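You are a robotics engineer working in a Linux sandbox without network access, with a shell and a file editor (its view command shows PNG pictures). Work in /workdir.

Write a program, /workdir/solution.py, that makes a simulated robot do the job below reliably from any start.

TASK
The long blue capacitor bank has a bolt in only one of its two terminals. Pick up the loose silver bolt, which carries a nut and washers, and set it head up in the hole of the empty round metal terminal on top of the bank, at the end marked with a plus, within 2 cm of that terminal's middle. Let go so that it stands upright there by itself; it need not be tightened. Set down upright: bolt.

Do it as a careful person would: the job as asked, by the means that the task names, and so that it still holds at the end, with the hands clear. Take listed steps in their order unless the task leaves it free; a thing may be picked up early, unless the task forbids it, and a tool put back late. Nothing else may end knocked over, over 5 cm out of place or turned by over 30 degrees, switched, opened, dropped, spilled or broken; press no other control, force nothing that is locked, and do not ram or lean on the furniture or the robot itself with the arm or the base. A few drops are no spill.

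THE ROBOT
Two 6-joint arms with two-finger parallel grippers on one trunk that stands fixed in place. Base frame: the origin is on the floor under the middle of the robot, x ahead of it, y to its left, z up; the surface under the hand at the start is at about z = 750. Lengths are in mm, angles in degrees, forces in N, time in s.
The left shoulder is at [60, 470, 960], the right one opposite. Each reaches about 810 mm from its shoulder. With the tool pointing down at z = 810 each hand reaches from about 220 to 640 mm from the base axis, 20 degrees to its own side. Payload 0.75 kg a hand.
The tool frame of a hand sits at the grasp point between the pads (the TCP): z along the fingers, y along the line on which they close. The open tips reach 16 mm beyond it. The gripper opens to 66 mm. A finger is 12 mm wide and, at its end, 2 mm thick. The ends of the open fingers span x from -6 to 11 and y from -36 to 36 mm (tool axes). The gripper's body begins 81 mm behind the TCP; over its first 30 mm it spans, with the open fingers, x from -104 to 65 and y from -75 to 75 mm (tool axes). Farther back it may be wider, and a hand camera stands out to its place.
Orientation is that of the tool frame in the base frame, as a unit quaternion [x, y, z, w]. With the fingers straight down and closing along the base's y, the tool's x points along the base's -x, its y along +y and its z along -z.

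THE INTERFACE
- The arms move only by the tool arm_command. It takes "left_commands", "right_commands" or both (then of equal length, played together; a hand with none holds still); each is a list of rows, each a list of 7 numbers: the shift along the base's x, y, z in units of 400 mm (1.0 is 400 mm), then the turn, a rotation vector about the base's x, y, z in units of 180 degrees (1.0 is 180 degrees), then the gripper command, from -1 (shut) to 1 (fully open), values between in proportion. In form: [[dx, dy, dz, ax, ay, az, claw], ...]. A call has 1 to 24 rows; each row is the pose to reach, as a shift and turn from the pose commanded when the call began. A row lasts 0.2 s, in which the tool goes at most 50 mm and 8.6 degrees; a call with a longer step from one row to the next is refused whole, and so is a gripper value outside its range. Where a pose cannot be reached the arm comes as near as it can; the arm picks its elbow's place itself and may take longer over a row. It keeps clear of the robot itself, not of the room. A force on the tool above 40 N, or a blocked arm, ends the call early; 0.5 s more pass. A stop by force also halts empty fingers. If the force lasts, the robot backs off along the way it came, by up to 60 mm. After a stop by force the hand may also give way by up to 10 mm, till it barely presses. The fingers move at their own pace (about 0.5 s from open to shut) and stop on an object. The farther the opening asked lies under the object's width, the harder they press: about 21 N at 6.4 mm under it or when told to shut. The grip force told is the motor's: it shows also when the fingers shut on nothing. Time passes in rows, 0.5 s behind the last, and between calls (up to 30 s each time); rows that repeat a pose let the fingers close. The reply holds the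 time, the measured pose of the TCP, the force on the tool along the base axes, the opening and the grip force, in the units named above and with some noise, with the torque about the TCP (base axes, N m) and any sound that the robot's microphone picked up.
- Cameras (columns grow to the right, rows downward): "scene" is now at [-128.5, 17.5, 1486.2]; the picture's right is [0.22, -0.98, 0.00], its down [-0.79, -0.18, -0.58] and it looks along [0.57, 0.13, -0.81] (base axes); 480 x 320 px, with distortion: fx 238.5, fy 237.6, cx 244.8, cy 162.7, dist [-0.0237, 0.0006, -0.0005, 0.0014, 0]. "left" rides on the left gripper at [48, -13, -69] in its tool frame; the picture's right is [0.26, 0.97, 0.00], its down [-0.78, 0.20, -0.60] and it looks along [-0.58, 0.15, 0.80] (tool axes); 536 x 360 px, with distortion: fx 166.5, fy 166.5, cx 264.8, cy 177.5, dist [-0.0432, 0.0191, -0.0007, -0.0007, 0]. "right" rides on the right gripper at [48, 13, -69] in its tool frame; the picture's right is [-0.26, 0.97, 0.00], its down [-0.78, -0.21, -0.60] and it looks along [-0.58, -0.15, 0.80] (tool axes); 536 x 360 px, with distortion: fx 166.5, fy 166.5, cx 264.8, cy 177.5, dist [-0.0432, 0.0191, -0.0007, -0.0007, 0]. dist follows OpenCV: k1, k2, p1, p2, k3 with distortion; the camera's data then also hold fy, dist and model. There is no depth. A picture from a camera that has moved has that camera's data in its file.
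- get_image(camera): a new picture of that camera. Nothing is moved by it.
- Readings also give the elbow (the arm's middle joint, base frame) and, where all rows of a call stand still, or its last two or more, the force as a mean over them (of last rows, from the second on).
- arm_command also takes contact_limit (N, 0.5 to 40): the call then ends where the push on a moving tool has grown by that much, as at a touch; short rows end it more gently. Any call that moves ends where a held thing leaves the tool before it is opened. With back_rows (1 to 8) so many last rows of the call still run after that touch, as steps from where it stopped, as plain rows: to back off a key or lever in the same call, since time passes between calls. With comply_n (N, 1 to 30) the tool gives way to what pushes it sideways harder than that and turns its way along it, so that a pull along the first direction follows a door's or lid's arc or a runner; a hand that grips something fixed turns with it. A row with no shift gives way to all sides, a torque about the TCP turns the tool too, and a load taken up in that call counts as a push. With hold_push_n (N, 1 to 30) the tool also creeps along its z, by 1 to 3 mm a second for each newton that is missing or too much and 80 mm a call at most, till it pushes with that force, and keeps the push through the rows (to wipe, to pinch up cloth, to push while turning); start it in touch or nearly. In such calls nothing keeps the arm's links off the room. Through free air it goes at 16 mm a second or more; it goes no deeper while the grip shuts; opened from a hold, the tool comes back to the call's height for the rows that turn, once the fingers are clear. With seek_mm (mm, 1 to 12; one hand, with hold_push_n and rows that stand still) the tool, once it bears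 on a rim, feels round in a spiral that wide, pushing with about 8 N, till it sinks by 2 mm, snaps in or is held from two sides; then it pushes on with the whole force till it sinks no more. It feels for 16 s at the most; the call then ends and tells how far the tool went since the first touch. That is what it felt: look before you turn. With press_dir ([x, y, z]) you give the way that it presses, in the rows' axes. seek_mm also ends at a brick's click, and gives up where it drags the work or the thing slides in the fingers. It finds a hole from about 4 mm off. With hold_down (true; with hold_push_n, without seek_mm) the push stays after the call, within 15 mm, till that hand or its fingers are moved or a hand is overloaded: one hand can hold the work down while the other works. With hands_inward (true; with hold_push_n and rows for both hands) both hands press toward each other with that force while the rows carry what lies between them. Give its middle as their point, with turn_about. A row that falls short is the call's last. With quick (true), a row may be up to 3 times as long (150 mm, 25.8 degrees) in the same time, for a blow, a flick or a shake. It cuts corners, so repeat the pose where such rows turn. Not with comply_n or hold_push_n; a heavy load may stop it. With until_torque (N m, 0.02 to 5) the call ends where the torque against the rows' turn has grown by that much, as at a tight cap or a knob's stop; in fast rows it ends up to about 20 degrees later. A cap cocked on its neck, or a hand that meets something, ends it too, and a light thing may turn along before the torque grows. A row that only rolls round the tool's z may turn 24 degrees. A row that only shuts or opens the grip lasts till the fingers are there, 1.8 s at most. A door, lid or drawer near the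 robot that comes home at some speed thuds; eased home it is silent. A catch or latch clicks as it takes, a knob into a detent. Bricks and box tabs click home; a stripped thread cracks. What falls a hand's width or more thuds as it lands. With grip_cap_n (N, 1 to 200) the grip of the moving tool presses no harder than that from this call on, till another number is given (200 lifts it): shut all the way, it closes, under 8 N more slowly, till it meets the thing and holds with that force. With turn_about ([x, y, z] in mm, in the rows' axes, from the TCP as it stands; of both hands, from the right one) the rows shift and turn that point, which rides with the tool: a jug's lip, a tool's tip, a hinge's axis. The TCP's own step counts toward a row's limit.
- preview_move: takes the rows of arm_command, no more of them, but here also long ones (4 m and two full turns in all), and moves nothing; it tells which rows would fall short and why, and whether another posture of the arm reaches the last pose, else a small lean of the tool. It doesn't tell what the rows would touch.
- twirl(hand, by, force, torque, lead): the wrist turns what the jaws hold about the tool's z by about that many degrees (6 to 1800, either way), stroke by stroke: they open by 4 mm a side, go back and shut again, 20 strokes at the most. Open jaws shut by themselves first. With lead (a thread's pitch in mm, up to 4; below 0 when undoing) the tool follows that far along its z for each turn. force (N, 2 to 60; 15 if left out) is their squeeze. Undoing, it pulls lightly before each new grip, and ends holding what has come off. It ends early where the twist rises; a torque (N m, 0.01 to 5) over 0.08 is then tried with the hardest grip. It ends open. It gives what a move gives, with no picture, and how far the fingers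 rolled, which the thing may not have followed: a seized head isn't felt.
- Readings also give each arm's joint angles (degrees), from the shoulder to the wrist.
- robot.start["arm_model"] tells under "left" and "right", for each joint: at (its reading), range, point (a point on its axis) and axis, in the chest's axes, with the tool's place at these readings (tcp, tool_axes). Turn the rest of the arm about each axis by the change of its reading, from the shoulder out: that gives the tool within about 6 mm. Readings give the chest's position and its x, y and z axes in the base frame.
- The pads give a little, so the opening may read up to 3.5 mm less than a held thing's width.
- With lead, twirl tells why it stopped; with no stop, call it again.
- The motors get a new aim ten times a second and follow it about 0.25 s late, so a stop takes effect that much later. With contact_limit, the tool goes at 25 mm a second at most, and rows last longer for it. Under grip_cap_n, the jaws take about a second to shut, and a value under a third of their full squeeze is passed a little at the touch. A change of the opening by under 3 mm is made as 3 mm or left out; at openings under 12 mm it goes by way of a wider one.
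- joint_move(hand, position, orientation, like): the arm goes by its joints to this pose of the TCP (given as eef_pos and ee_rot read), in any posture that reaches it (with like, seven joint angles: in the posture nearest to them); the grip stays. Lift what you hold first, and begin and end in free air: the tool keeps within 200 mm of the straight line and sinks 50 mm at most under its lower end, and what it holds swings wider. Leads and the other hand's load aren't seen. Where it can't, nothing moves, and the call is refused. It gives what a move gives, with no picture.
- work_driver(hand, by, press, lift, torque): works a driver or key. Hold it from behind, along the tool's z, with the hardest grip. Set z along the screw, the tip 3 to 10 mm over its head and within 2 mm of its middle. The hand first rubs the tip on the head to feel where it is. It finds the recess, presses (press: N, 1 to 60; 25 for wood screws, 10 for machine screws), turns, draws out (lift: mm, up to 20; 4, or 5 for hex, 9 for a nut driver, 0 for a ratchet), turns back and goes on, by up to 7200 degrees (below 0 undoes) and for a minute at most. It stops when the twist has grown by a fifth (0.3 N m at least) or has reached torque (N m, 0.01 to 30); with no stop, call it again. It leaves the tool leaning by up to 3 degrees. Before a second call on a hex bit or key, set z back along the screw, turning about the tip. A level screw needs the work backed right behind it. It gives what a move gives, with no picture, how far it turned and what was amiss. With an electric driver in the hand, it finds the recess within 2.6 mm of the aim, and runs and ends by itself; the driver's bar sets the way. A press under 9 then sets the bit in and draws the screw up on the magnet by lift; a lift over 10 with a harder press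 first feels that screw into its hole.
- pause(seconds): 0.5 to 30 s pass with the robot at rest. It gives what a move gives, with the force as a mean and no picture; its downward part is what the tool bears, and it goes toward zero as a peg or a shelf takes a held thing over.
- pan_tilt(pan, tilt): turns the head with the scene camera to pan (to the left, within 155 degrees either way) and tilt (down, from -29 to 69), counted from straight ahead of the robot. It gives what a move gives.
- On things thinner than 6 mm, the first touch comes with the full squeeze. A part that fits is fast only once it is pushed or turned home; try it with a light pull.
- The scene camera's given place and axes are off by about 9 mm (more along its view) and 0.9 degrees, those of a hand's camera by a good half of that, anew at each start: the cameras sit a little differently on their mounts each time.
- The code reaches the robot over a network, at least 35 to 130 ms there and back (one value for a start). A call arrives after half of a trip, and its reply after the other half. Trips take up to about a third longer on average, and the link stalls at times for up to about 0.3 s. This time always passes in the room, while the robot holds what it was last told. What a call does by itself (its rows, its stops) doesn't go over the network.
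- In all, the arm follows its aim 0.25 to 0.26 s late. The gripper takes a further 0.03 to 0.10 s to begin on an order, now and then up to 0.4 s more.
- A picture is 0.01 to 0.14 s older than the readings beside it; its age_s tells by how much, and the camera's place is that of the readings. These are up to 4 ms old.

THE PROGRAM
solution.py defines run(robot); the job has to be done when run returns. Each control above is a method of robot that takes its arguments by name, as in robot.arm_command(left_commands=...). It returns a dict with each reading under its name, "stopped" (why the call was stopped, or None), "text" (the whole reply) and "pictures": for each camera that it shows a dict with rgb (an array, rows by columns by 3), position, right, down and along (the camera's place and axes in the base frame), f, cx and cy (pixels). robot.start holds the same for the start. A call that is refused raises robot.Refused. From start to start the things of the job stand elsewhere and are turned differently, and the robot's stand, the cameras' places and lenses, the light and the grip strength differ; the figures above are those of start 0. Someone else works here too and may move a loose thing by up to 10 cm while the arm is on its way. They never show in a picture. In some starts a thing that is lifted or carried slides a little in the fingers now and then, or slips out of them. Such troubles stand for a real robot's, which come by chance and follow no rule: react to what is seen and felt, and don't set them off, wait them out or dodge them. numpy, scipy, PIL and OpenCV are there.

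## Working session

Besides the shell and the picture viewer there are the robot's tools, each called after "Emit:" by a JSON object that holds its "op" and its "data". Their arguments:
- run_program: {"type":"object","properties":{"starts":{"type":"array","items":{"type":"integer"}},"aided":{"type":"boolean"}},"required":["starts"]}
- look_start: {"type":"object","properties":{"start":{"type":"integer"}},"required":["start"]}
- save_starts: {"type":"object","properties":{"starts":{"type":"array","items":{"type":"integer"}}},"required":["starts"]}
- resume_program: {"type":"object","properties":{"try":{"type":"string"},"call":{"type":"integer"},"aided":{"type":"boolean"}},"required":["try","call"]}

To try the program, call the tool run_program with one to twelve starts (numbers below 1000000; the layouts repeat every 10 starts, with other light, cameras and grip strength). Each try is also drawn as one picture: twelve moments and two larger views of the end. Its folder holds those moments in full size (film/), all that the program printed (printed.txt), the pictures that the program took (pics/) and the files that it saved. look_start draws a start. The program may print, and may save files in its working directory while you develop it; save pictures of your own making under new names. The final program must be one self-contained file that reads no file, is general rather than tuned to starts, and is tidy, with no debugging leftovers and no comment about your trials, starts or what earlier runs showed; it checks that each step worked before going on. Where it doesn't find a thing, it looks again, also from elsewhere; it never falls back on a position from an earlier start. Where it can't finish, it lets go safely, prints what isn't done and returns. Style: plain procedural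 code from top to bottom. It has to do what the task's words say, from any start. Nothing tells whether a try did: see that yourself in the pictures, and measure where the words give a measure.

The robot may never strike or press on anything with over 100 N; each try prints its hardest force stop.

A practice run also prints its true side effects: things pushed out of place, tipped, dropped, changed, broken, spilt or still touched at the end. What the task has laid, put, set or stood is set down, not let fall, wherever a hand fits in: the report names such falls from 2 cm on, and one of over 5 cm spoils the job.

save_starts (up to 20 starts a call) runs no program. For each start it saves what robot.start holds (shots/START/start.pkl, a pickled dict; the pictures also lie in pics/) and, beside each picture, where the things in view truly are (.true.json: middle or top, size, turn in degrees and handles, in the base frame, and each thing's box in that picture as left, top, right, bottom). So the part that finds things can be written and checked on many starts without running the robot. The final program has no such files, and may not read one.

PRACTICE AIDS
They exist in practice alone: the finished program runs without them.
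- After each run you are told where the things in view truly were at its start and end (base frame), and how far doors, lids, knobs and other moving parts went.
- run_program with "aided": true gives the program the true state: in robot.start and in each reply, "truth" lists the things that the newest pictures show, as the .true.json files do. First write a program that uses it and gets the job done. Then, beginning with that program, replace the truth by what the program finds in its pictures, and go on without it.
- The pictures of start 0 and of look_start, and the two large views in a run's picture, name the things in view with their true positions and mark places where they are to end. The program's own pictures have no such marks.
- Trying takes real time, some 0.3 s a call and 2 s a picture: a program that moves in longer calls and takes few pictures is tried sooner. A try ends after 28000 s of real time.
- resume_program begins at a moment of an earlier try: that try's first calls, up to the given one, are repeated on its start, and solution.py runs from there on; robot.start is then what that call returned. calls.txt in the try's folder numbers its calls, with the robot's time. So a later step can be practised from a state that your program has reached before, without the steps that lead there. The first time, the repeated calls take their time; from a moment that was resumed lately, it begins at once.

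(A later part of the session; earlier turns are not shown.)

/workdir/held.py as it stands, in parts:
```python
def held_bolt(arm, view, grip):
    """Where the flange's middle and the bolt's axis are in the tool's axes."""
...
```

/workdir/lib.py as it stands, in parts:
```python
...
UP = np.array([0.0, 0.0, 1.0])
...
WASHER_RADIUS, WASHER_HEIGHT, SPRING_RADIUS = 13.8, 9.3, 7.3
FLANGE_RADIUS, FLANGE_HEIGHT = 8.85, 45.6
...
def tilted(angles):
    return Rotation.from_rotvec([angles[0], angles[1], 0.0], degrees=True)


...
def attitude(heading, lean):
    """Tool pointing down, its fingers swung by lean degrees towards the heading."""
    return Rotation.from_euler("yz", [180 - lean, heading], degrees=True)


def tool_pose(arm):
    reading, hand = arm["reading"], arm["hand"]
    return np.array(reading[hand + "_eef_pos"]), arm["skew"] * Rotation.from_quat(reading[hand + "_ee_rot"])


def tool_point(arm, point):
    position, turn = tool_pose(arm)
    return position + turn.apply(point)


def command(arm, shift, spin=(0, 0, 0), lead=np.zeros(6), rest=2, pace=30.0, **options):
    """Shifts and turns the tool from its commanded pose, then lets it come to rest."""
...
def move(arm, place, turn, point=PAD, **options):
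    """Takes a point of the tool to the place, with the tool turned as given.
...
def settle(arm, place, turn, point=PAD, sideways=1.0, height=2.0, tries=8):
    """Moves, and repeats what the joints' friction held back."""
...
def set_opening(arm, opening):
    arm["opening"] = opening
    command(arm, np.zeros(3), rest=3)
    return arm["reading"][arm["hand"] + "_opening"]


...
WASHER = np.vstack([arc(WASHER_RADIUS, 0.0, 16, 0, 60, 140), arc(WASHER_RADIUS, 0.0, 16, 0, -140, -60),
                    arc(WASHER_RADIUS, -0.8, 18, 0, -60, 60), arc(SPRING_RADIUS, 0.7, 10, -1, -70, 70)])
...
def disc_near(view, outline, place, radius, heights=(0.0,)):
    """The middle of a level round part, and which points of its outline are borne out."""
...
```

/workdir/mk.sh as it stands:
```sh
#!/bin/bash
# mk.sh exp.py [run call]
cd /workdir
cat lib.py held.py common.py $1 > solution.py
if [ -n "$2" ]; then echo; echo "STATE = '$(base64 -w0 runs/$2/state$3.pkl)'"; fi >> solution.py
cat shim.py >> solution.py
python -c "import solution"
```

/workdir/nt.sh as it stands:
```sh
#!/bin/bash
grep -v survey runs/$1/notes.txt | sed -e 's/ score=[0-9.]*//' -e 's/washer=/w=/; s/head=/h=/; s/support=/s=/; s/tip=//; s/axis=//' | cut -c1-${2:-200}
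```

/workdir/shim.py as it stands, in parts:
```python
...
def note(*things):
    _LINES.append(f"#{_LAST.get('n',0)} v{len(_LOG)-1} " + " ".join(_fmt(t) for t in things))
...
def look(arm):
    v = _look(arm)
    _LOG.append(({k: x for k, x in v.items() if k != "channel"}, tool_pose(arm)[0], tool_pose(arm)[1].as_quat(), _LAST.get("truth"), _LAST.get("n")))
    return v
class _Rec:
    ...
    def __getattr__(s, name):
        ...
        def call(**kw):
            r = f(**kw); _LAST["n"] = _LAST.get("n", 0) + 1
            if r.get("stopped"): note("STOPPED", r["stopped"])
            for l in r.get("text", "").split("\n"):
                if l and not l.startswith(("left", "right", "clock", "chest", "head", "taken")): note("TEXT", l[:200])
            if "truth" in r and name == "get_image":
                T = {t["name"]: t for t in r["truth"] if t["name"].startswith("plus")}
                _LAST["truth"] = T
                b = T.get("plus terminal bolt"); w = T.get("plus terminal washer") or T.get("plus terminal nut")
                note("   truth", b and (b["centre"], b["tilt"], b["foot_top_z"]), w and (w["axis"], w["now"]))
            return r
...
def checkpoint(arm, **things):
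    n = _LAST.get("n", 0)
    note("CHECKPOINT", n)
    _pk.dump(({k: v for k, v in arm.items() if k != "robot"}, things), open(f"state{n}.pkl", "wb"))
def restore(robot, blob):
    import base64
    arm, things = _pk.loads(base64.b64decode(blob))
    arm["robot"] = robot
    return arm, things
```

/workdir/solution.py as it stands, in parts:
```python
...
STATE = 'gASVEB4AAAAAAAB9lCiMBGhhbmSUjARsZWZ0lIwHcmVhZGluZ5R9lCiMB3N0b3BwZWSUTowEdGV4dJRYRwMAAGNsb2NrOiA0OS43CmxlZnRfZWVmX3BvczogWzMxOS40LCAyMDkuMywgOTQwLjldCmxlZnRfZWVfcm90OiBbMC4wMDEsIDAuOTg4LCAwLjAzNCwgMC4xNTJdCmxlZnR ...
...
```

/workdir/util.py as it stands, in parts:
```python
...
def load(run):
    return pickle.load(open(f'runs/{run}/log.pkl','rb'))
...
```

View /tmp/a.png

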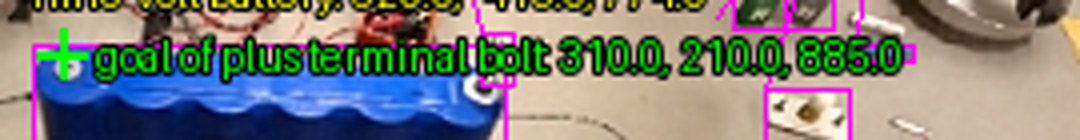

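View /tmp/see.png

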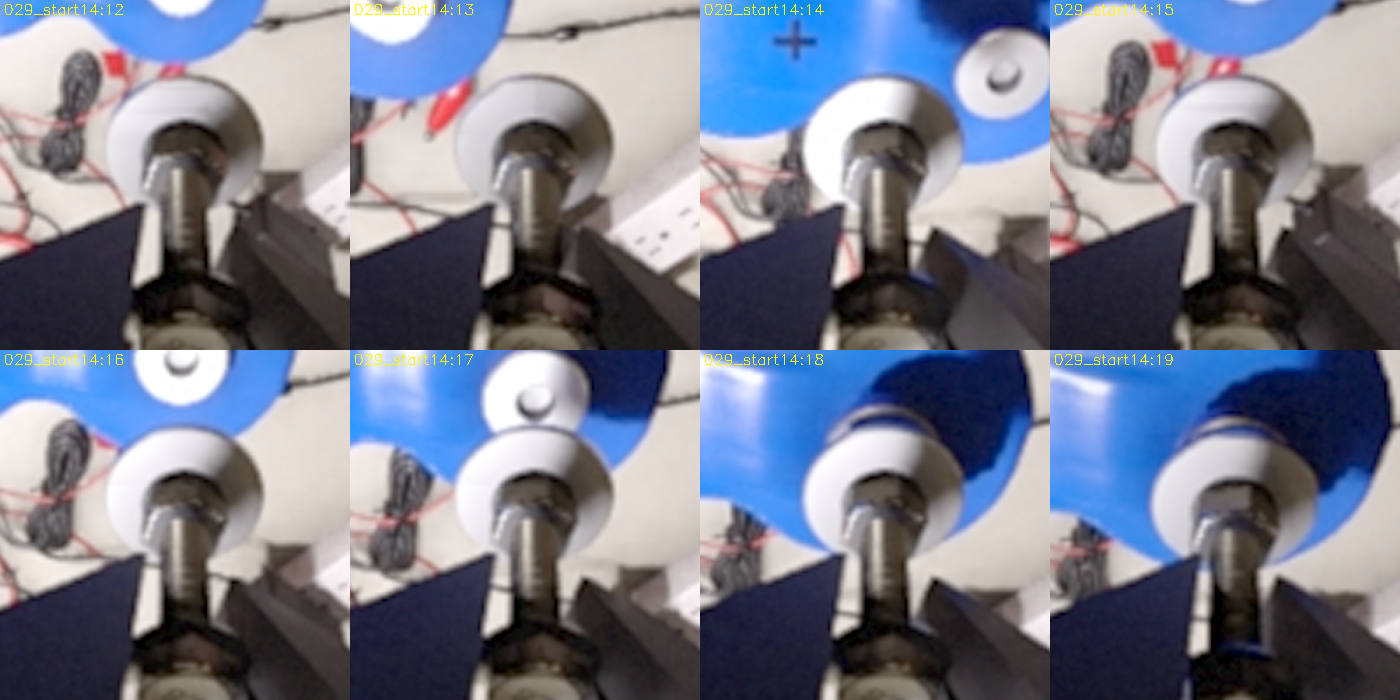

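View /workdir/runs/030_start14/film.png

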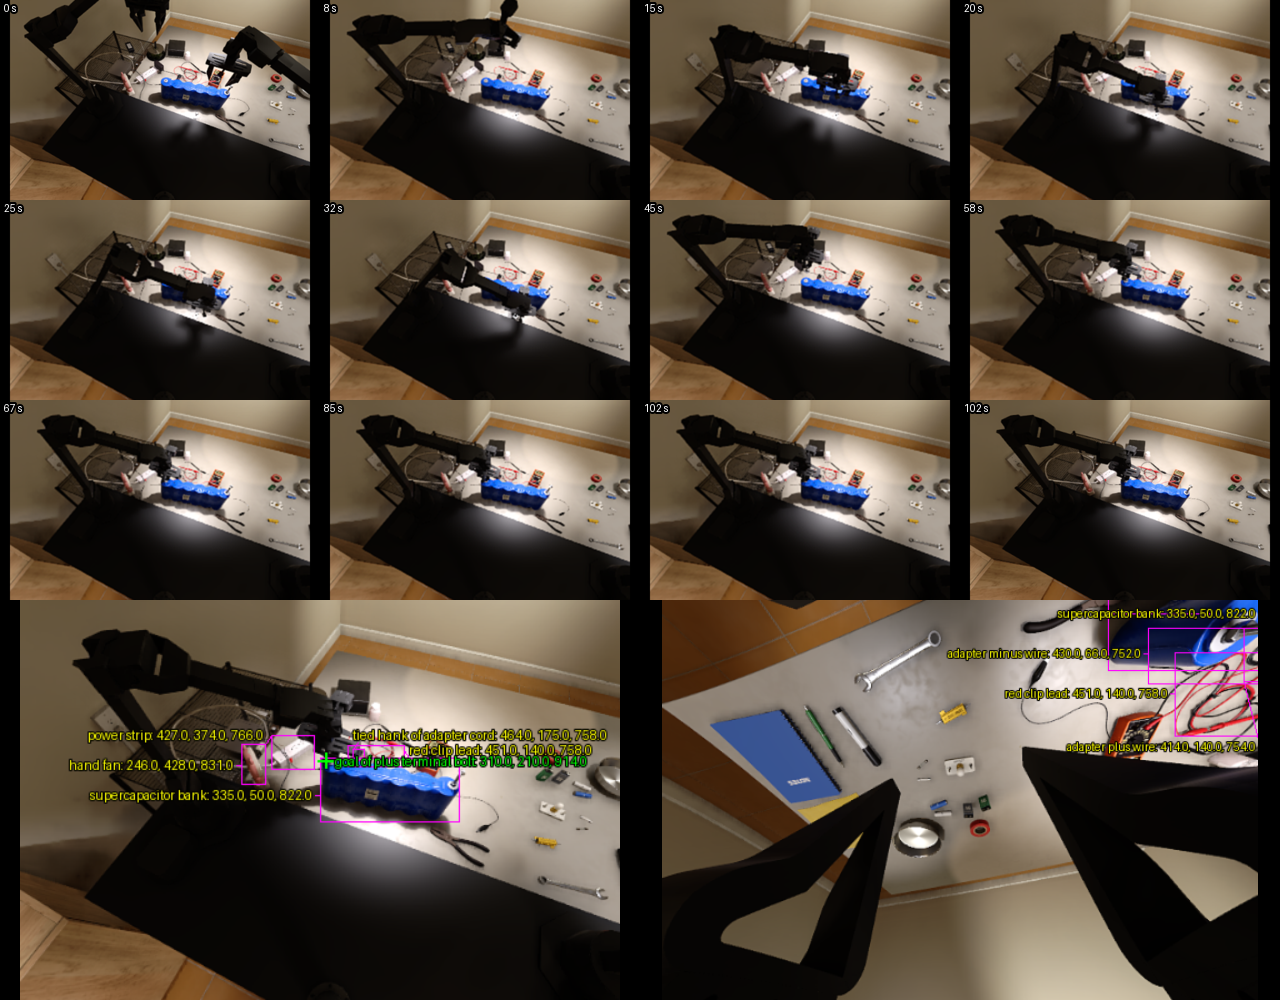

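```bash
cd /workdir && ls runs; python -c "
import cv2,glob,numpy as np
ims=[]
for r in sorted(glob.glob('runs/*/film.png'))[::7]:
    im=cv2.imread(r)[600:,:640]
    g=(im[...,1]>200)&(im[...,0]<60)&(im[...,2]<60)
    ys,xs=np.nonzero(g)
    if len(ys)<20: continue
    y=int(np.median(ys)); 
    c=im[max(y-10,0):y+10,:].copy()
    c=cv2.resize(c,None,fx=2,fy=2,interpolation=cv2.INTER_CUBIC); cv2.putText(c,r[5:-9],(0,25),0,0.7,(255,255,255),2)
    ims.append(c)
cv2.imwrite('/tmp/a.png',np.vstack(ims))
"
```

```text
002_start4
003_start0
004_start0
004_start1
004_start2
004_start3
004_start4
004_start5
004_start6
004_start7
004_start8
004_start9
005_start1
006_start15
006_start3
007_start1
008_start1
008_start4
009_start0
010_start1
010_start4
011_start4
012_start4
013_start1
013_start4
014_start0
015_start10
015_start12
015_start13
015_start15
015_start16
015_start17
015_start18
015_start19
016_start10
016_start15
016_start16
017_start10
017_start16
018_start10
019_start10
020_start10
021_start10
021_start16
022_start11
022_start12
022_start15
022_start16
023_start10
023_start11
023_start12
023_start14
024_start11
024_start15
025_start12
026_start12
027_start12
028_start10
029_start11
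029_start14
029_start15
030_start14
```

View /tmp/a.png

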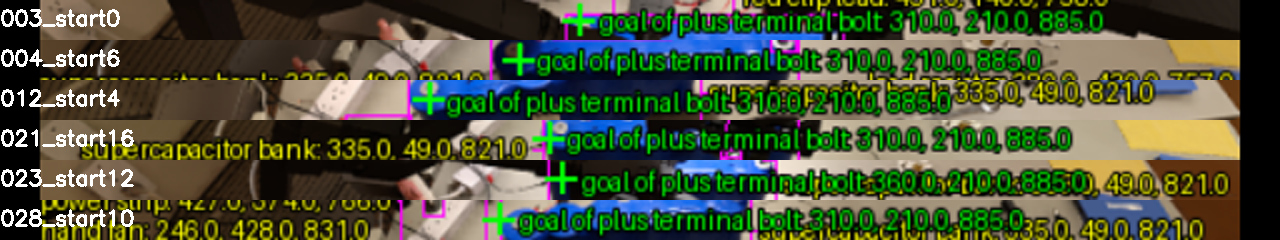

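```bash
cd /workdir && python -c "
import cv2,glob,numpy as np
ims=[]
for r in ['024_start11','024_start15','029_start11','029_start14','029_start15','030_start14','004_start3','004_start5','004_start9']:
    im=cv2.imread('runs/'+r+'/film.png')[600:,:640]
    g=(im[...,1]>200)&(im[...,0]<60)&(im[...,2]<60)
    ys,xs=np.nonzero(g)
    if len(ys)<20: continue
    y=int(np.median(ys)); 
    c=im[max(y-10,0):y+10,:].copy()
    c=cv2.resize(c,None,fx=2,fy=2,interpolation=cv2.INTER_CUBIC); cv2.putText(c,r,(0,25),0,0.7,(255,255,255),2)
    ims.append(c)
cv2.imwrite('/tmp/a.png',np.vstack(ims))
"; for r in 024_start11 024_start15 029_start11 029_start15; do echo $r; ./nt.sh $r 140 | tail -9; done
```

```text
024_start11
#60 v22 GAUGE 12.7 2.7 [2.0 -0.291 24.0] flange [-1.2 0.672 -5.2]
#61 v22    truth [[304.0 -22.0 776.0] 1 [750.0 802.0]] [[0.010 -0.020 1.0] -0.200]
#63 v23    truth [[303.0 -21.0 776.0] 0 [750.0 802.0]] [[0.000 0.000 1.0] -0.200]
#65 v24 GAUGE 12.2 2.8 [3.0 -0.072 21.2] flange [-0.979 0.644 -8.2]
#66 v24    truth [[304.0 -22.0 776.0] 1 [750.0 802.0]] [[0.010 -0.020 1.0] -0.200]
#68 v25    truth [[303.0 -21.0 776.0] 0 [750.0 802.0]] [[0.000 0.000 1.0] -0.200]
#70 v26 GAUGE 12.7 3.2 [3.0 0.766 18.9] flange [-1.4 -0.113 -10.5]
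#71 v26    truth [[304.0 -21.0 776.0] 0 [750.0 802.0]] [[0.000 0.000 1.0] -0.200]
#73 v27    truth [[304.0 -21.0 776.0] 0 [750.0 802.0]] [[0.000 0.000 1.0] -0.200]
024_start15
#47 v16 GAUGE 13.3 4.6 [1.0 -0.099 28.2] flange [-0.970 0.404 -0.952]
#48 v16    truth [[341.0 -31.0 776.0] 0 [750.0 802.0]] [[0.000 0.000 1.0] -0.200]
#50 v17    truth [[341.0 -31.0 776.0] 0 [750.0 802.0]] [[0.000 0.000 1.0] -0.200]
#52 v18 GAUGE 12.5 2.0 [3.1 0.623 26.3] flange [0.554 0.035 -3.3]
#53 v18    truth [[341.0 -31.0 776.0] 0 [750.0 802.0]] [[0.010 0.000 1.0] -0.200]
#55 v19    truth [[341.0 -26.0 776.0] 10 [749.0 803.0]] [[0.010 0.180 0.980] -0.200]
#59 v20 GAUGE 10.5 2.9 [3.2 0.497 20.4] flange [-0.760 0.305 -9.1]
#60 v20    truth [[357.0 -26.0 773.0] 37 [746.0 800.0]] [[0.610 0.030 0.800] 0.000]
#62 v21    truth [[358.0 -27.0 773.0] 38 [746.0 799.0]] [[0.610 -0.020 0.790] 0.000]
029_start11
#48 v18 held [-2.3 0.001 1.3] [10.4 -1.4 45.1] up [0.002 0.005] 0.883 0.000 res 0.845 open 14.0
#48 v18 CHECKPOINT 48
#49 v18 STOPPED stopped in row 4 (left hand): it sank and bears again, or is held from two sides; the commanded pose is now the measured one
#49 v18 TEXT the left tool went since the first touch: [0.2, -1.4, -6.3]
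#49 v18 TEXT stopped in row 4 (left hand): it sank and bears again, or is held from two sides; the commanded pose is now the measured one
#49 v18 seek [1.1 -2.7 -18.7] [1.1 -1.1 2.4] 12.4
#50 v18    truth [[377.0 198.0 910.0] 55 [886.0 933.0]] [[-0.760 0.290 0.580] 0.000]
#50 v19 held [-2.2 0.002 -3.7] [5.4 3.5 41.1] up [-0.119 -0.105] 0.750 0.000 res 5.4 open 12.4
#50 v19 at [4.7 2.1 -13.3]
029_start15
#47 v18 held [-0.588 0.001 1.3] [-2.8 -1.8 46.8] up [-0.330 0.035] 0.567 0.000 res 2.1 open 14.0
#47 v18 CHECKPOINT 47
#48 v18 STOPPED stopped in row 4 (left hand): it sank and bears again, or is held from two sides; the commanded pose is now the measured one
#48 v18 TEXT the left tool went since the first touch: [3.2, -1.4, -11.3]
#48 v18 TEXT stopped in row 4 (left hand): it sank and bears again, or is held from two sides; the commanded pose is now the measured one
#48 v18 seek [20.9 -4.2 -13.3] [-1.4 0.200 0.100] 10.5
#49 v18    truth [[420.0 204.0 915.0] 20 [887.0 943.0]] [[-0.350 0.040 0.940] 0.000]
#49 v19 held [-0.413 0.003 -3.7] [10.8 5.1 40.2] up [-0.059 -0.104] 0.450 0.000 res 3.1 open 10.5
#49 v19 at [6.0 2.6 -11.2]
```

View /tmp/a.png

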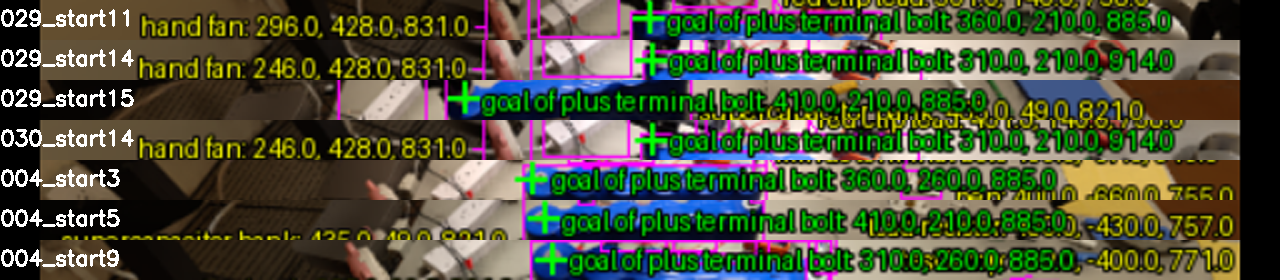

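```bash
cd /workdir && python -c "
import pickle
L=pickle.load(open('runs/030_start14/log.pkl','rb'))
print(L[-1][3])
"; tail -8 runs/030_start14/calls.txt | cut -c1-150
cat > exp12.py <<'EOF'


def run(robot):
    arm, things = restore(robot, STATE)
    arm["reading"] = robot.start
    foot, goal = things["foot"], things["goal"]
    position, turn = tool_pose(arm)
    tip = turn.inv().apply(foot - position)
    def tell(name):
        note(name, tool_point(arm, tip) - goal, (tool_pose(arm)[1] * turn.inv()).as_rotvec(degrees=True), arm["reading"]["left_force"], arm["reading"]["left_opening"])
        look(arm)
    tell("start")
    move(arm, goal + [0, 2.5, 18], turn, tip)
    tell("lift")
    lean = Rotation.from_rotvec([12, 0, 0], degrees=True)
    settle(arm, goal + [0, 2.5, 20], lean * turn, tip)
    tell("tilt")
    move(arm, goal + [0, 2.5, -2], lean * turn, tip)
    tell("down")
    for k in range(4):
        command(arm, np.array([0, -3.0, -1.0]))
        tell("drag")
    for k in range(3):
        about = tool_pose(arm)[1].apply(tip)
        command(arm, np.array([0, 0, -2.0]), np.array([-4.0, 0, 0]), turn_about=list(about))
        tell("upright")
    command(arm, np.array([0, 8.0, -3.0]))
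    tell("back")
    command(arm, np.array([0, 0, -5.0]))
    tell("push")
EOF
./mk.sh exp12.py 030_start14 9
```

```text
{'plus terminal bolt': {'name': 'plus terminal bolt', 'centre': [312.0, 207.0, 919.0], 'size': [18.0, 18.0, 52.0], 'yaw': -129.0, 'tilt': 0, 'foot_top_z': [893.0, 944.0]}, 'plus terminal nut': {'name': 'plus terminal nut', 'centre': [312.0, 207.0, 908.0], 'handles': [[312.0, 207.0, 908.0]], 'moves': 'turns', 'axis': [0.0, 0.0, 1.0], 'pivot': [312.0, 207.0, 901.0], 'now': 96.4, 'shut_open': [0.0, 7862.0]}, 'plus spring washer': {'name': 'plus spring washer', 'centre': [312.0, 207.0, 903.0], 'moves': 'slides', 'axis': [0.0, 0.0, 1.0], 'now': 0.3, 'shut_open': [0.0, 28.0]}, 'plus terminal washer': {'name': 'plus terminal washer', 'centre': [312.0, 207.0, 901.0], 'moves': 'slides', 'axis': [0.0, 0.0, 1.0], 'now': -0.2, 'shut_open': [0.0, 27.0]}}
51 67.0 s arm_command
52 67.0 s get_image
53 68.4 s arm_command
54 68.5 s get_image
55 85.2 s arm_command
56 85.3 s get_image
57 102.1 s arm_command
58 102.1 s get_image
```

Emit:
{"op": "resume_program", "data": {"try": "030_start14", "call": 54, "aided": true}}

```text
start 14: the program ran to its end; ended at 91 s after 30 calls; force stops 0; side effects: plus spring is still touched; plus nut is still touched; plus bolt does not stay where it was left; picture: runs/031_start14/film.png
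truly, at the start (base frame, mm): plus terminal bolt middle [237.0, -12.0, 776.0], turned -113.0 degrees; supercapacitor bank middle [335.0, 49.0, 821.0], turned -82.0 degrees; minus terminal bolt middle [359.0, -117.0, 919.0], turned -82.0 degrees; minus terminal nut middle [359.0, -117.0, 900.0], turned to 90.0 degrees (shut 0.0, open 12470.0); minus terminal washer middle [359.0, -117.0, 894.0], slid to -0.0 (shut 0.0, open 43.0); plus terminal nut middle [237.0, -12.0, 765.0], turned to 90.0 degrees (shut 0.0, open 7862.0); plus terminal washer middle [237.0, -12.0, 758.0], slid to -0.2 (shut 0.0, open 27.0); pliers handle middle [267.0, -197.0, 756.0], turned to 5.0 degrees (shut 0.0, open 34.0); pliers middle [288.0, -199.0, 756.0], turned 81.0 degrees; black banana plug middle [501.0, -68.0, 783.0], turned -97.0 degrees; red banana plug middle [504.0, -49.0, 783.0], turned -97.0 degrees; black meter lead middle [466.0, 22.0, 762.0]; adapter minus wire middle [430.0, 66.0, 752.0]; red meter lead middle [468.0, 43.0, 764.0]; fan rotor middle [246.0, 428.0, 858.0], turned to -0.0 degrees (shut 0.0, open 360.0); adapter plus wire middle [414.0, 140.0, 754.0]
truly, at the end (base frame, mm): plus terminal bolt middle [318.0, 194.0, 919.0], turned -125.0 degrees; supercapacitor bank middle [337.0, 37.0, 821.0], turned -83.0 degrees; plus terminal nut middle [318.0, 194.0, 908.0], turned to 91.3 degrees (shut 0.0, open 7862.0); plus spring washer middle [318.0, 194.0, 903.0], slid to 0.3 (shut 0.0, open 28.0); plus terminal washer middle [318.0, 194.0, 901.0], slid to -0.2 (shut 0.0, open 27.0); taped splice middle [374.0, 273.0, 755.0], turned -90.0 degrees; adapter plus wire middle [414.0, 140.0, 754.0]; adapter plus wire middle [352.0, 322.0, 759.0]; red clip lead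 middle [451.0, 140.0, 758.0]; red tape marker middle [355.0, 369.0, 776.0], turned -91.0 degrees; adapter minus wire middle [430.0, 66.0, 752.0]; adapter plus wire middle [369.0, 392.0, 779.0]; hand fan middle [246.0, 428.0, 831.0], turned 51.0 degrees; power strip middle [427.0, 374.0, 766.0], turned -115.0 degrees; red meter lead middle [468.0, 43.0, 764.0]; red probe lead middle [521.0, 157.0, 755.0]
truly, parts that move: minus terminal nut turns from 0 (shut) to 12470 (open) degrees: 90 at the start, 90 to 90 on the way, 90 at the end; minus terminal washer slides from 0 (shut) to 43 (open) mm: -0 at the start, -0 to -0 on the way, -0 at the end; plus terminal nut turns from 0 (shut) to 7862 (open) degrees: 90 at the start, 89.7 to 95.2 on the way, 91.3 at the end; plus terminal washer slides from 0 (shut) to 27 (open) mm: -0.2 at the start, -0.2 to -0.2 on the way, -0.2 at the end; pliers handle turns from 0 (shut) to 34 (open) degrees: 5 at the start, 5 to 5 on the way, 5 at the end; fan rotor turns from 0 (shut) to 360 (open) degrees: -0 at the start, -0 to -0 on the way, -0 at the end; plus spring washer slides from 0 (shut) to 28 (open) mm: 0.3 at the start, 0.3 to 0.3 on the way, 0.3 at the end; fan button slides from 0 (shut) to 2 (open) mm: -0 at the start, -0 to -0 on the way, -0 at the end
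```

```bash
cd /workdir && ./nt.sh $(ls runs | tail -1) 150
```

```text
#0 v-1 start [0.169 0.615 0.000] [0.000 0.000 0.000] [-1.2 -2.2 11.2] 12.6
#1 v-1    truth [[312.0 206.0 919.0] 0 [893.0 944.0]] [[0.000 0.000 1.0] -0.200]
#2 v0 lift [-5.8 3.7 1.7] [0.848 1.9 0.555] [0.100 -4.8 -27.6] 12.2
#3 v0    truth [[308.0 208.0 919.0] 0 [893.0 945.0]] [[0.000 0.000 1.0] -0.200]
#9 v1 tilt [0.293 2.4 18.9] [12.0 -0.038 -0.073] [2.0 0.700 -6.3] 17.0
#10 v1    truth [[312.0 203.0 931.0] 2 [905.0 957.0]] [[-0.010 -0.040 1.0] -0.200]
#11 v2 down [2.0 1.9 6.6] [11.2 -0.959 0.186] [-0.300 0.900 6.0] 17.8
#12 v2    truth [[313.0 202.0 919.0] 0 [893.0 945.0]] [[0.000 0.000 1.0] -0.200]
#13 v3 drag [2.4 1.7 6.6] [11.2 -1.1 0.301] [-6.7 15.4 2.4] 17.8
#14 v3    truth [[313.0 202.0 919.0] 0 [893.0 945.0]] [[0.000 0.000 1.0] -0.200]
#15 v4 drag [3.5 1.3 6.8] [11.3 -1.3 0.434] [-8.3 21.5 3.1] 18.1
#16 v4    truth [[314.0 202.0 919.0] 0 [893.0 945.0]] [[0.000 0.000 1.0] -0.200]
#17 v5 drag [5.4 -0.831 6.8] [11.4 -1.5 0.453] [-8.3 22.4 3.9] 18.1
#18 v5    truth [[316.0 200.0 919.0] 0 [893.0 945.0]] [[0.000 0.000 1.0] -0.200]
#19 v6 drag [6.4 -3.4 6.9] [11.4 -1.7 0.454] [-7.9 23.7 5.6] 18.1
#20 v6    truth [[317.0 197.0 919.0] 0 [893.0 945.0]] [[0.000 0.000 1.0] -0.200]
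#21 v7 upright [7.7 -7.9 5.1] [7.7 -2.2 0.181] [2.3 -0.300 12.9] 16.3
#22 v7    truth [[318.0 194.0 919.0] 0 [893.0 945.0]] [[0.000 0.000 1.0] -0.200]
#23 v8 upright [7.2 -9.9 3.3] [3.1 -2.0 0.454] [2.5 2.4 9.1] 13.7
#24 v8    truth [[318.0 194.0 919.0] 0 [893.0 945.0]] [[0.000 0.000 1.0] -0.200]
#25 v9 upright [7.1 -11.6 2.1] [-0.392 -2.2 -0.487] [3.1 -6.2 13.6] 11.8
#26 v9    truth [[318.0 194.0 919.0] 0 [893.0 944.0]] [[0.000 0.000 1.0] -0.200]
#27 v10 back [7.1 -11.8 1.8] [-1.7 -2.9 -1.2] [8.0 -14.2 13.4] 11.8
#28 v10    truth [[318.0 194.0 919.0] 0 [893.0 944.0]] [[0.000 0.000 1.0] -0.200]
#29 v11 push [7.5 -11.8 1.6] [-2.0 -3.1 -1.4] [3.6 -10.6 17.9] 11.8
#30 v11    truth [[318.0 194.0 919.0] 0 [893.0 944.0]] [[0.000 0.000 1.0] -0.200]
```

```bash
cd /workdir && ./nt.sh 029_start11 130 | tail -22 | head -15; cat > exp13.py <<'EOF'


def run(robot):
    arm, things = restore(robot, STATE)
    arm["reading"] = robot.start
    grip, goal = things["grip"], things["goal"]
    turn = tool_pose(arm)[1]
    def tell(name):
        note(name, tool_point(arm, grip["foot"]) - goal, arm["reading"]["left_force"], arm["reading"]["left_opening"])
        look(arm)
    tell("start")
    for k in range(3):
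        command(arm, np.array([0, 0, -2.5]), rest=3)
        tell("down")
    move(arm, tool_point(arm, grip["foot"]) + 10 * UP, turn, grip["foot"])
    tell("lift")
    command(arm, np.array([0, 0, 5.0]), rest=3)
    tell("lift")
EOF
./mk.sh exp13.py 029_start14 44
python - <<'EOF'
import re
s=open('/workdir/shim.py').read()
s=s.replace('''note("   truth", b and (b["centre"], b["tilt"], b["foot_top_z"]), w and (w["axis"], w["now"]))''',
'''k = [t for t in r["truth"] if t["name"] == "supercapacitor bank"]
                note("   truth", b and (b["centre"], b["yaw"], b["foot_top_z"][0]), w and w["axis"][:2], k and k[0]["centre"])''')
open('/workdir/shim.py','w').write(s)
EOF
./mk.sh exp13.py 029_start14 44
```

```text
#40 v16 at [-0.494 0.169 44.8]
#42 v16    truth [[361.0 205.0 948.0] 2 [922.0 974.0]] [[-0.020 0.020 1.0] -0.200]
#42 v17 held [-2.1 0.000 1.4] [10.6 -1.5 45.1] up [-0.000 0.014] 0.750 0.000 res 0.457 open 14.0
#42 v17 terminal [364.6 209.4 889.9] 0.771 1.0
#42 v17 triangulate [363.8 209.6 891.6] [1.5 -1.5 -2.7] 0.823
#42 v17 at [-1.1 -1.6 28.5]
#42 v17 CHECKPOINT 42
#43 v17 at [0.506 0.929 3.8]
#44 v17 at [0.406 1.1 3.4]
#45 v17 at [0.509 1.0 2.9]
#46 v17 at [0.110 1.0 2.6]
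#47 v17 at [-0.482 0.507 1.5]
#48 v17    truth [[361.0 207.0 921.0] 2 [895.0 947.0]] [[-0.020 0.020 1.0] -0.200]
#48 v18 held [-2.3 0.001 1.3] [10.4 -1.4 45.1] up [0.002 0.005] 0.883 0.000 res 0.845 open 14.0
#48 v18 CHECKPOINT 48
```

Emit:
{"op": "resume_program", "data": {"try": "029_start14", "call": 44, "aided": true}}

```text
start 14: the program ran to its end; ended at 57 s after 11 calls; force stops 0; side effects: plus bolt is still touched; picture: runs/032_start14/film.png
truly, at the start (base frame, mm): plus terminal bolt middle [237.0, -12.0, 776.0], turned -113.0 degrees; supercapacitor bank middle [335.0, 49.0, 821.0], turned -82.0 degrees; minus terminal bolt middle [359.0, -117.0, 919.0], turned -82.0 degrees; minus terminal nut middle [359.0, -117.0, 900.0], turned to 90.0 degrees (shut 0.0, open 12470.0); minus terminal washer middle [359.0, -117.0, 894.0], slid to -0.0 (shut 0.0, open 43.0); plus terminal nut middle [237.0, -12.0, 765.0], turned to 90.0 degrees (shut 0.0, open 7862.0); plus terminal washer middle [237.0, -12.0, 758.0], slid to -0.2 (shut 0.0, open 27.0); pliers handle middle [267.0, -197.0, 756.0], turned to 5.0 degrees (shut 0.0, open 34.0); pliers middle [288.0, -199.0, 756.0], turned 81.0 degrees; black banana plug middle [501.0, -68.0, 783.0], turned -97.0 degrees; red banana plug middle [504.0, -49.0, 783.0], turned -97.0 degrees; black meter lead middle [466.0, 22.0, 762.0]; adapter minus wire middle [430.0, 66.0, 752.0]; red meter lead middle [468.0, 43.0, 764.0]; fan rotor middle [246.0, 428.0, 858.0], turned to -0.0 degrees (shut 0.0, open 360.0); adapter plus wire middle [414.0, 140.0, 754.0]
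truly, at the end (base frame, mm): plus terminal bolt middle [312.0, 205.0, 929.0], turned -122.0 degrees; supercapacitor bank middle [333.0, 50.0, 821.0], turned -81.0 degrees; plus terminal nut middle [313.0, 205.0, 918.0], turned to 90.0 degrees (shut 0.0, open 7862.0); plus spring washer middle [313.0, 205.0, 914.0], slid to 0.3 (shut 0.0, open 28.0); plus terminal washer middle [313.0, 205.0, 912.0], slid to -0.2 (shut 0.0, open 27.0); adapter plus wire middle [352.0, 322.0, 759.0]; adapter plus wire middle [414.0, 140.0, 754.0]; red tape marker middle [355.0, 369.0, 776.0], turned -91.0 degrees; red clip lead middle [451.0, 140.0, 758.0]; tied hank of adapter cord middle [464.0, 175.0, 758.0], turned -90.0 degrees; fan rotor middle [246.0, 428.0, 858.0], turned to -0.0 degrees (shut 0.0, open 360.0); adapter plus wire middle [369.0, 392.0, 779.0]; hand fan middle [246.0, 428.0, 831.0], turned 51.0 degrees; adapter minus wire middle [430.0, 66.0, 752.0]; fan button middle [260.0, 417.0, 792.0], slid to -0.0 (shut 0.0, open 2.0); power strip middle [427.0, 374.0, 766.0], turned -115.0 degrees
truly, parts that move: minus terminal nut turns from 0 (shut) to 12470 (open) degrees: 90 at the start, 90 to 90 on the way, 90 at the end; minus terminal washer slides from 0 (shut) to 43 (open) mm: -0 at the start, -0 to -0 on the way, -0 at the end; plus terminal nut turns from 0 (shut) to 7862 (open) degrees: 90 at the start, 90 to 90 on the way, 90 at the end; plus terminal washer slides from 0 (shut) to 27 (open) mm: -0.2 at the start, -0.2 to -0.2 on the way, -0.2 at the end; pliers handle turns from 0 (shut) to 34 (open) degrees: 5 at the start, 5 to 5 on the way, 5 at the end; fan rotor turns from 0 (shut) to 360 (open) degrees: -0 at the start, -0 to -0 on the way, -0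 at the end; black alligator clip lever turns from 0 (shut) to 38 (open) degrees: -0 at the start, -0 to -0 on the way, -0 at the end; red alligator clip lever turns from 0 (shut) to 38 (open) degrees: -0 at the start, -0 to -0 on the way, -0 at the end
```

```bash
cd /workdir && ./nt.sh $(ls runs | tail -1) 150
```

```text
#0 v-1 start [-0.279 0.276 4.7] [1.4 -1.1 6.8] 13.3
#1 v-1    truth [[312.0 206.0 922.0] -123.0 896.0] [-0.030 0.000] [335.0 49.0 821.0]
#2 v0 down [-0.191 0.763 1.7] [1.9 -2.1 7.3] 13.7
#3 v0    truth [[312.0 206.0 919.0] -123.0 893.0] [0.000 0.000] [334.0 49.0 821.0]
#4 v1 down [-0.002 0.586 1.2] [0.300 0.100 8.5] 13.3
#5 v1    truth [[312.0 206.0 919.0] -123.0 893.0] [0.000 0.000] [334.0 49.0 821.0]
#6 v2 down [0.900 0.388 -1.6] [0.400 0.300 9.3] 13.3
#7 v2    truth [[312.0 206.0 919.0] -123.0 893.0] [0.000 0.000] [334.0 49.0 821.0]
#8 v3 lift [-2.0 0.603 3.4] [-0.800 -0.600 -9.9] 12.6
#9 v3    truth [[311.0 206.0 924.0] -122.0 898.0] [0.000 0.020] [333.0 50.0 821.0]
#10 v4 lift [-0.330 0.380 8.4] [0.500 -0.500 -10.5] 12.6
#11 v4    truth [[312.0 205.0 929.0] -122.0 903.0] [0.000 0.010] [333.0 50.0 821.0]
```

```bash
cd /workdir && cat > exp13.py <<'EOF'


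def run(robot):
    arm, things = restore(robot, STATE)
    arm["reading"] = robot.start
    grip, goal = things["grip"], things["goal"]
    turn = tool_pose(arm)[1]
    def tell(name):
        note(name, tool_point(arm, grip["foot"]) - goal, arm["reading"]["left_force"], arm["reading"]["left_torque"][2], arm["reading"]["left_opening"])
        return look(arm)
    command(arm, np.array([0, 0, -4.0]), rest=3)
    tell("down")
    set_opening(arm, 36.0)
    tell("open")
    top = goal + FLANGE_HEIGHT * UP
    move(arm, top + 30 * UP, turn)
    aim = np.array([2.5, 0, 12.0])
    turn = attitude(40, 0)
    for gap in (45, 25, 0):
        move(arm, top + gap * UP, turn, aim)
        view = look(arm)
        w, b = disc_near(view, WASHER, goal + WASHER_HEIGHT * UP, 8)
        note("at", tool_point(arm, aim) - top, w - WASHER_HEIGHT * UP - goal, b.mean())
        top[:2] = w[:2]
    checkpoint(arm, top=top, goal=goal, aim=aim)
    arm["opening"] = 24.0
    command(arm, np.zeros(3), rest=2)
    for k in range(3):
        arm["reading"] = robot.twirl(hand="left", by=360, force=10, lead=1.25)
        note("twirl", tool_point(arm, aim) - top, arm["reading"]["left_opening"], arm["reading"]["clock"])
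        look(arm)
EOF
./mk.sh exp13.py 029_start14 44
```

```text
(no output)
```

Emit:
{"op": "resume_program", "data": {"try": "029_start14", "call": 44, "aided": true}}

```text
start 14: the program ran to its end; ended at 240 s after 18 calls; force stops 0; side effects: none; picture: runs/033_start14/film.png
truly, at the start (base frame, mm): plus terminal bolt middle [237.0, -12.0, 776.0], turned -113.0 degrees; supercapacitor bank middle [335.0, 49.0, 821.0], turned -82.0 degrees; minus terminal bolt middle [359.0, -117.0, 919.0], turned -82.0 degrees; minus terminal nut middle [359.0, -117.0, 900.0], turned to 90.0 degrees (shut 0.0, open 12470.0); minus terminal washer middle [359.0, -117.0, 894.0], slid to -0.0 (shut 0.0, open 43.0); plus terminal nut middle [237.0, -12.0, 765.0], turned to 90.0 degrees (shut 0.0, open 7862.0); plus terminal washer middle [237.0, -12.0, 758.0], slid to -0.2 (shut 0.0, open 27.0); pliers handle middle [267.0, -197.0, 756.0], turned to 5.0 degrees (shut 0.0, open 34.0); pliers middle [288.0, -199.0, 756.0], turned 81.0 degrees; black banana plug middle [501.0, -68.0, 783.0], turned -97.0 degrees; red banana plug middle [504.0, -49.0, 783.0], turned -97.0 degrees; black meter lead middle [466.0, 22.0, 762.0]; adapter minus wire middle [430.0, 66.0, 752.0]; red meter lead middle [468.0, 43.0, 764.0]; fan rotor middle [246.0, 428.0, 858.0], turned to -0.0 degrees (shut 0.0, open 360.0); adapter plus wire middle [414.0, 140.0, 754.0]
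truly, at the end (base frame, mm): plus terminal bolt middle [314.0, 206.0, 917.0], turned -6.0 degrees; supercapacitor bank middle [335.0, 49.0, 821.0], turned -82.0 degrees; plus terminal nut middle [314.0, 206.0, 906.0], turned to 90.0 degrees (shut 0.0, open 7862.0); plus spring washer middle [314.0, 206.0, 901.0], slid to 0.3 (shut 0.0, open 28.0); plus terminal washer middle [314.0, 206.0, 899.0], slid to -0.2 (shut 0.0, open 27.0); taped splice middle [374.0, 273.0, 755.0], turned -90.0 degrees; adapter plus wire middle [405.0, 223.0, 755.0]; red alligator clip middle [423.0, 225.0, 756.0], turned -15.0 degrees; red tape flag middle [419.0, 196.0, 752.0], turned -90.0 degrees; red alligator clip lever middle [428.0, 230.0, 756.0], turned to -0.0 degrees (shut 0.0, open 38.0); adapter plus wire middle [352.0, 322.0, 759.0]; adapter plus wire middle [414.0, 140.0, 754.0]; red tape marker middle [355.0, 369.0, 776.0], turned -91.0 degrees; red clip lead middle [451.0, 140.0, 758.0]; tied hank of adapter cord middle [464.0, 175.0, 758.0], turned -90.0 degrees; adapter cord middle [488.0, 238.0, 771.0]
truly, parts that move: minus terminal nut turns from 0 (shut) to 12470 (open) degrees: 90 at the start, 90 to 90 on the way, 90 at the end; minus terminal washer slides from 0 (shut) to 43 (open) mm: -0 at the start, -0 to -0 on the way, -0 at the end; plus terminal nut turns from 0 (shut) to 7862 (open) degrees: 90 at the start, 90 to 90 on the way, 90 at the end; plus terminal washer slides from 0 (shut) to 27 (open) mm: -0.2 at the start, -0.2 to -0.2 on the way, -0.2 at the end; pliers handle turns from 0 (shut) to 34 (open) degrees: 5 at the start, 5 to 5 on the way, 5 at the end; fan rotor turns from 0 (shut) to 360 (open) degrees: -0 at the start, -0 to -0 on the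 way, -0 at the end; plus spring washer slides from 0 (shut) to 28 (open) mm: 0.3 at the start, 0.3 to 0.3 on the way, 0.3 at the end; fan button slides from 0 (shut) to 2 (open) mm: -0 at the start, -0 to -0 on the way, -0 at the end
```

```bash
cd /workdir && ./nt.sh $(ls runs | tail -1) 220
```

```text
#1 v-1 down [0.109 0.475 1.4] [1.2 -0.200 8.5] 0.150 13.7
#2 v-1    truth [[312.0 206.0 919.0] -123.0 893.0] [0.000 0.000] [334.0 49.0 821.0]
#3 v0 open [0.295 0.750 1.3] [1.5 -1.0 0.900] 0.040 35.5
#4 v0    truth [[312.0 206.0 919.0] -122.0 893.0] [0.000 0.000] [334.0 49.0 821.0]
#7 v1    truth [[312.0 206.0 919.0] -122.0 893.0] [0.000 0.000] [334.0 49.0 821.0]
#7 v2 at [-0.103 0.233 46.6] [-3.7 1.8 4.3] 0.933
#9 v2    truth [[312.0 206.0 919.0] -122.0 893.0] [0.000 0.000] [334.0 49.0 821.0]
#9 v3 at [0.395 -1.2 26.8] [-4.2 1.8 3.3] 0.917
#11 v3    truth [[312.0 206.0 919.0] -122.0 893.0] [0.000 0.000] [334.0 49.0 821.0]
#11 v4 at [0.575 0.199 0.597] [-3.6 1.7 2.9] 0.950
#11 v4 CHECKPOINT 11
#13 v4 TEXT fingers rolled: 360.0
#13 v4 TEXT strokes: 5
#13 v4 twirl [2.7 0.190 6.6] 65.9 124.1
#14 v4    truth [[313.0 206.0 917.0] -122.0 892.0] [0.000 0.000] [335.0 49.0 821.0]
#15 v5 TEXT fingers rolled: 231.0
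#15 v5 TEXT strokes: 3
#15 v5 twirl [7.2 -2.9 -8.2] 65.9 195.8
#16 v5    truth [[314.0 206.0 917.0] 43.0 891.0] [0.000 0.000] [335.0 49.0 821.0]
#17 v6 STOPPED the force on the tool changed by as much as was asked; the commanded pose is now the measured one
#17 v6 TEXT stopped: the force on the tool changed by as much as was asked; the commanded pose is now the measured one
#17 v6 TEXT fingers rolled: 51.0
#17 v6 TEXT strokes: 2
#17 v6 twirl [2.2 0.961 -5.3] 65.9 239.5
#18 v6    truth [[314.0 206.0 917.0] -6.0 891.0] [0.000 0.000] [335.0 49.0 821.0]
```

```bash
cd /workdir && ls runs | tail -3 && cat > exp14.py <<'EOF'


def run(robot):
    arm, things = restore(robot, STATE)
    arm["reading"] = robot.start
    grip, goal = things["grip"], things["goal"]
    turn = tool_pose(arm)[1]
    for off, tilt in (((0, 4), (3, 0)), ((0, 3), (3, 0)), ((0, 2), (3, 0)), ((0, 1), (3, 0)), ((0, -3), (3, 0)), ((0, -2), (3, 0)), ((0, -1), (3, 0)), ((0, 0), (3, 0)), ((0, 0), (6, 0))):
        t = tilted(tilt) * turn
        spot = goal + [off[0], off[1], 0]
        move(arm, spot + 45 * UP, t, grip["foot"])
        move(arm, spot + 25 * UP, t, grip["foot"])
        move(arm, spot + 5 * UP, t, grip["foot"])
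        grip = held_bolt(arm, look(arm), grip)
        note("HOVER", off, tilt, tool_point(arm, grip["foot"]) - goal)
        for k in range(4):
            command(arm, np.array([0, 0, -2.0]), rest=3)
            if (tool_point(arm, grip["foot"]) - goal)[2] < 1.5: break
        note("DOWN", tool_point(arm, grip["foot"]) - goal)
        grip = held_bolt(arm, look(arm), grip)
EOF
./mk.sh exp14.py 029_start14 42
```

```text
031_start14
032_start14
033_start14
```

Emit:
{"op": "resume_program", "data": {"try": "029_start14", "call": 42, "aided": true}}

```text
start 14: the program ran to its end; ended at 122 s after 69 calls; force stops 0; side effects: plus bolt is still touched; picture: runs/034_start14/film.png
truly, at the start (base frame, mm): plus terminal bolt middle [237.0, -12.0, 776.0], turned -113.0 degrees; supercapacitor bank middle [335.0, 49.0, 821.0], turned -82.0 degrees; minus terminal bolt middle [359.0, -117.0, 919.0], turned -82.0 degrees; minus terminal nut middle [359.0, -117.0, 900.0], turned to 90.0 degrees (shut 0.0, open 12470.0); minus terminal washer middle [359.0, -117.0, 894.0], slid to -0.0 (shut 0.0, open 43.0); plus terminal nut middle [237.0, -12.0, 765.0], turned to 90.0 degrees (shut 0.0, open 7862.0); plus terminal washer middle [237.0, -12.0, 758.0], slid to -0.2 (shut 0.0, open 27.0); pliers handle middle [267.0, -197.0, 756.0], turned to 5.0 degrees (shut 0.0, open 34.0); pliers middle [288.0, -199.0, 756.0], turned 81.0 degrees; black banana plug middle [501.0, -68.0, 783.0], turned -97.0 degrees; red banana plug middle [504.0, -49.0, 783.0], turned -97.0 degrees; black meter lead middle [466.0, 22.0, 762.0]; adapter minus wire middle [430.0, 66.0, 752.0]; red meter lead middle [468.0, 43.0, 764.0]; fan rotor middle [246.0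, 428.0, 858.0], turned to -0.0 degrees (shut 0.0, open 360.0); adapter plus wire middle [414.0, 140.0, 754.0]
truly, at the end (base frame, mm): plus terminal bolt middle [313.0, 203.0, 919.0], turned -125.0 degrees; supercapacitor bank middle [332.0, 53.0, 821.0], turned -81.0 degrees; plus terminal nut middle [313.0, 204.0, 908.0], turned to 90.0 degrees (shut 0.0, open 7862.0); plus spring washer middle [313.0, 204.0, 904.0], slid to 0.3 (shut 0.0, open 28.0); plus terminal washer middle [313.0, 204.0, 902.0], slid to -0.2 (shut 0.0, open 27.0); adapter plus wire middle [414.0, 140.0, 754.0]; adapter plus wire middle [352.0, 322.0, 759.0]; red clip lead middle [451.0, 140.0, 758.0]; red tape marker middle [355.0, 369.0, 776.0], turned -91.0 degrees; tied hank of adapter cord middle [464.0, 175.0, 758.0], turned -90.0 degrees; fan rotor middle [246.0, 428.0, 858.0], turned to -0.0 degrees (shut 0.0, open 360.0); adapter plus wire middle [369.0, 392.0, 779.0]; adapter minus wire middle [430.0, 66.0, 752.0]; hand fan middle [246.0, 428.0, 831.0], turned 51.0 degrees; fan button middle [260.0, 417.0, 792.0], slid to -0.0 (shut 0.0, open 2.0); power strip middle [427.0, 374.0, 766.0], turned -115.0 degrees
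truly, parts that move: minus terminal nut turns from 0 (shut) to 12470 (open) degrees: 90 at the start, 90 to 90 on the way, 90 at the end; minus terminal washer slides from 0 (shut) to 43 (open) mm: -0 at the start, -0 to -0 on the way, -0 at the end; plus terminal nut turns from 0 (shut) to 7862 (open) degrees: 90 at the start, 90 to 90 on the way, 90 at the end; plus terminal washer slides from 0 (shut) to 27 (open) mm: -0.2 at the start, -0.2 to -0.2 on the way, -0.2 at the end; pliers handle turns from 0 (shut) to 34 (open) degrees: 5 at the start, 5 to 5 on the way, 5 at the end; fan rotor turns from 0 (shut) to 360 (open) degrees: -0 at the start, -0 to -0 on the way, -0 at the end; black alligator clip lever turns from 0 (shut) to 38 (open) degrees: -0 at the start, -0 to -0 on the way, -0 at the end; red alligator clip lever turns from 0 (shut) to 38 (open) degrees: -0 at the start, -0 to -0 on the way, -0 at the end
```

```bash
cd /workdir && ./nt.sh $(ls runs | tail -1) 110 | grep -v held | cut -d' ' -f3- | tr -s ' '
```

```text
 truth [[313.0 209.0 922.0] -122.0 896.0] [-0.030 -0.050] [335.0 49.0 821.0]
HOVER [0 4] [3 0] [0.510 4.3 5.4]
DOWN [2.2 4.0 1.3]
 truth [[314.0 209.0 919.0] -122.0 892.0] [-0.010 -0.050] [335.0 49.0 821.0]
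 truth [[312.0 208.0 922.0] -123.0 895.0] [-0.010 -0.050] [335.0 49.0 821.0]
HOVER [0 3] [3 0] [-0.243 3.5 4.4]
DOWN [0.162 3.1 1.3]
 truth [[313.0 206.0 919.0] -122.0 893.0] [0.000 0.000] [335.0 49.0 821.0]
 truth [[315.0 208.0 919.0] -124.0 893.0] [-0.030 -0.020] [332.0 53.0 821.0]
HOVER [0 2] [3 0] [2.3 2.5 2.3]
DOWN [2.6 2.1 -0.243]
 truth [[315.0 208.0 919.0] -125.0 893.0] [-0.030 -0.030] [332.0 53.0 821.0]
 truth [[312.0 205.0 923.0] -125.0 897.0] [-0.050 -0.030] [332.0 53.0 821.0]
HOVER [0 1] [3 0] [0.788 0.166 6.1]
DOWN [2.2 0.169 0.554]
 truth [[313.0 206.0 919.0] -125.0 893.0] [-0.020 -0.050] [332.0 53.0 821.0]
 truth [[313.0 201.0 925.0] -125.0 899.0] [-0.030 -0.040] [332.0 53.0 821.0]
HOVER [0 -3] [3 0] [0.055 -3.5 8.3]
DOWN [0.044 -3.5 1.7]
 truth [[312.0 202.0 919.0] -126.0 893.0] [-0.010 -0.050] [332.0 53.0 821.0]
 truth [[313.0 202.0 923.0] -125.0 896.0] [0.000 -0.050] [332.0 53.0 821.0]
HOVER [0 -2] [3 0] [-0.014 -2.4 5.6]
DOWN [0.563 -2.9 0.749]
 truth [[313.0 202.0 919.0] -125.0 893.0] [0.010 -0.050] [332.0 53.0 821.0]
 truth [[313.0 204.0 923.0] -125.0 897.0] [0.010 -0.050] [332.0 53.0 821.0]
HOVER [0 -1] [3 0] [0.454 -0.545 5.0]
DOWN [0.158 -1.0 1.2]
 truth [[312.0 203.0 920.0] -125.0 893.0] [0.010 -0.050] [332.0 53.0 821.0]
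 truth [[312.0 205.0 923.0] -126.0 897.0] [0.020 -0.050] [332.0 53.0 821.0]
HOVER [0 0] [3 0] [-0.698 0.966 5.0]
DOWN [-0.024 1.3 0.587]
 truth [[312.0 206.0 919.0] -125.0 893.0] [0.020 -0.050] [332.0 53.0 821.0]
 truth [[313.0 203.0 924.0] -125.0 897.0] [0.020 -0.100] [332.0 53.0 821.0]
HOVER [0 0] [6 0] [0.278 -0.005 6.6]
DOWN [1.2 -0.483 1.3]
 truth [[313.0 203.0 919.0] -125.0 892.0] [0.040 -0.100] [332.0 53.0 821.0]
```

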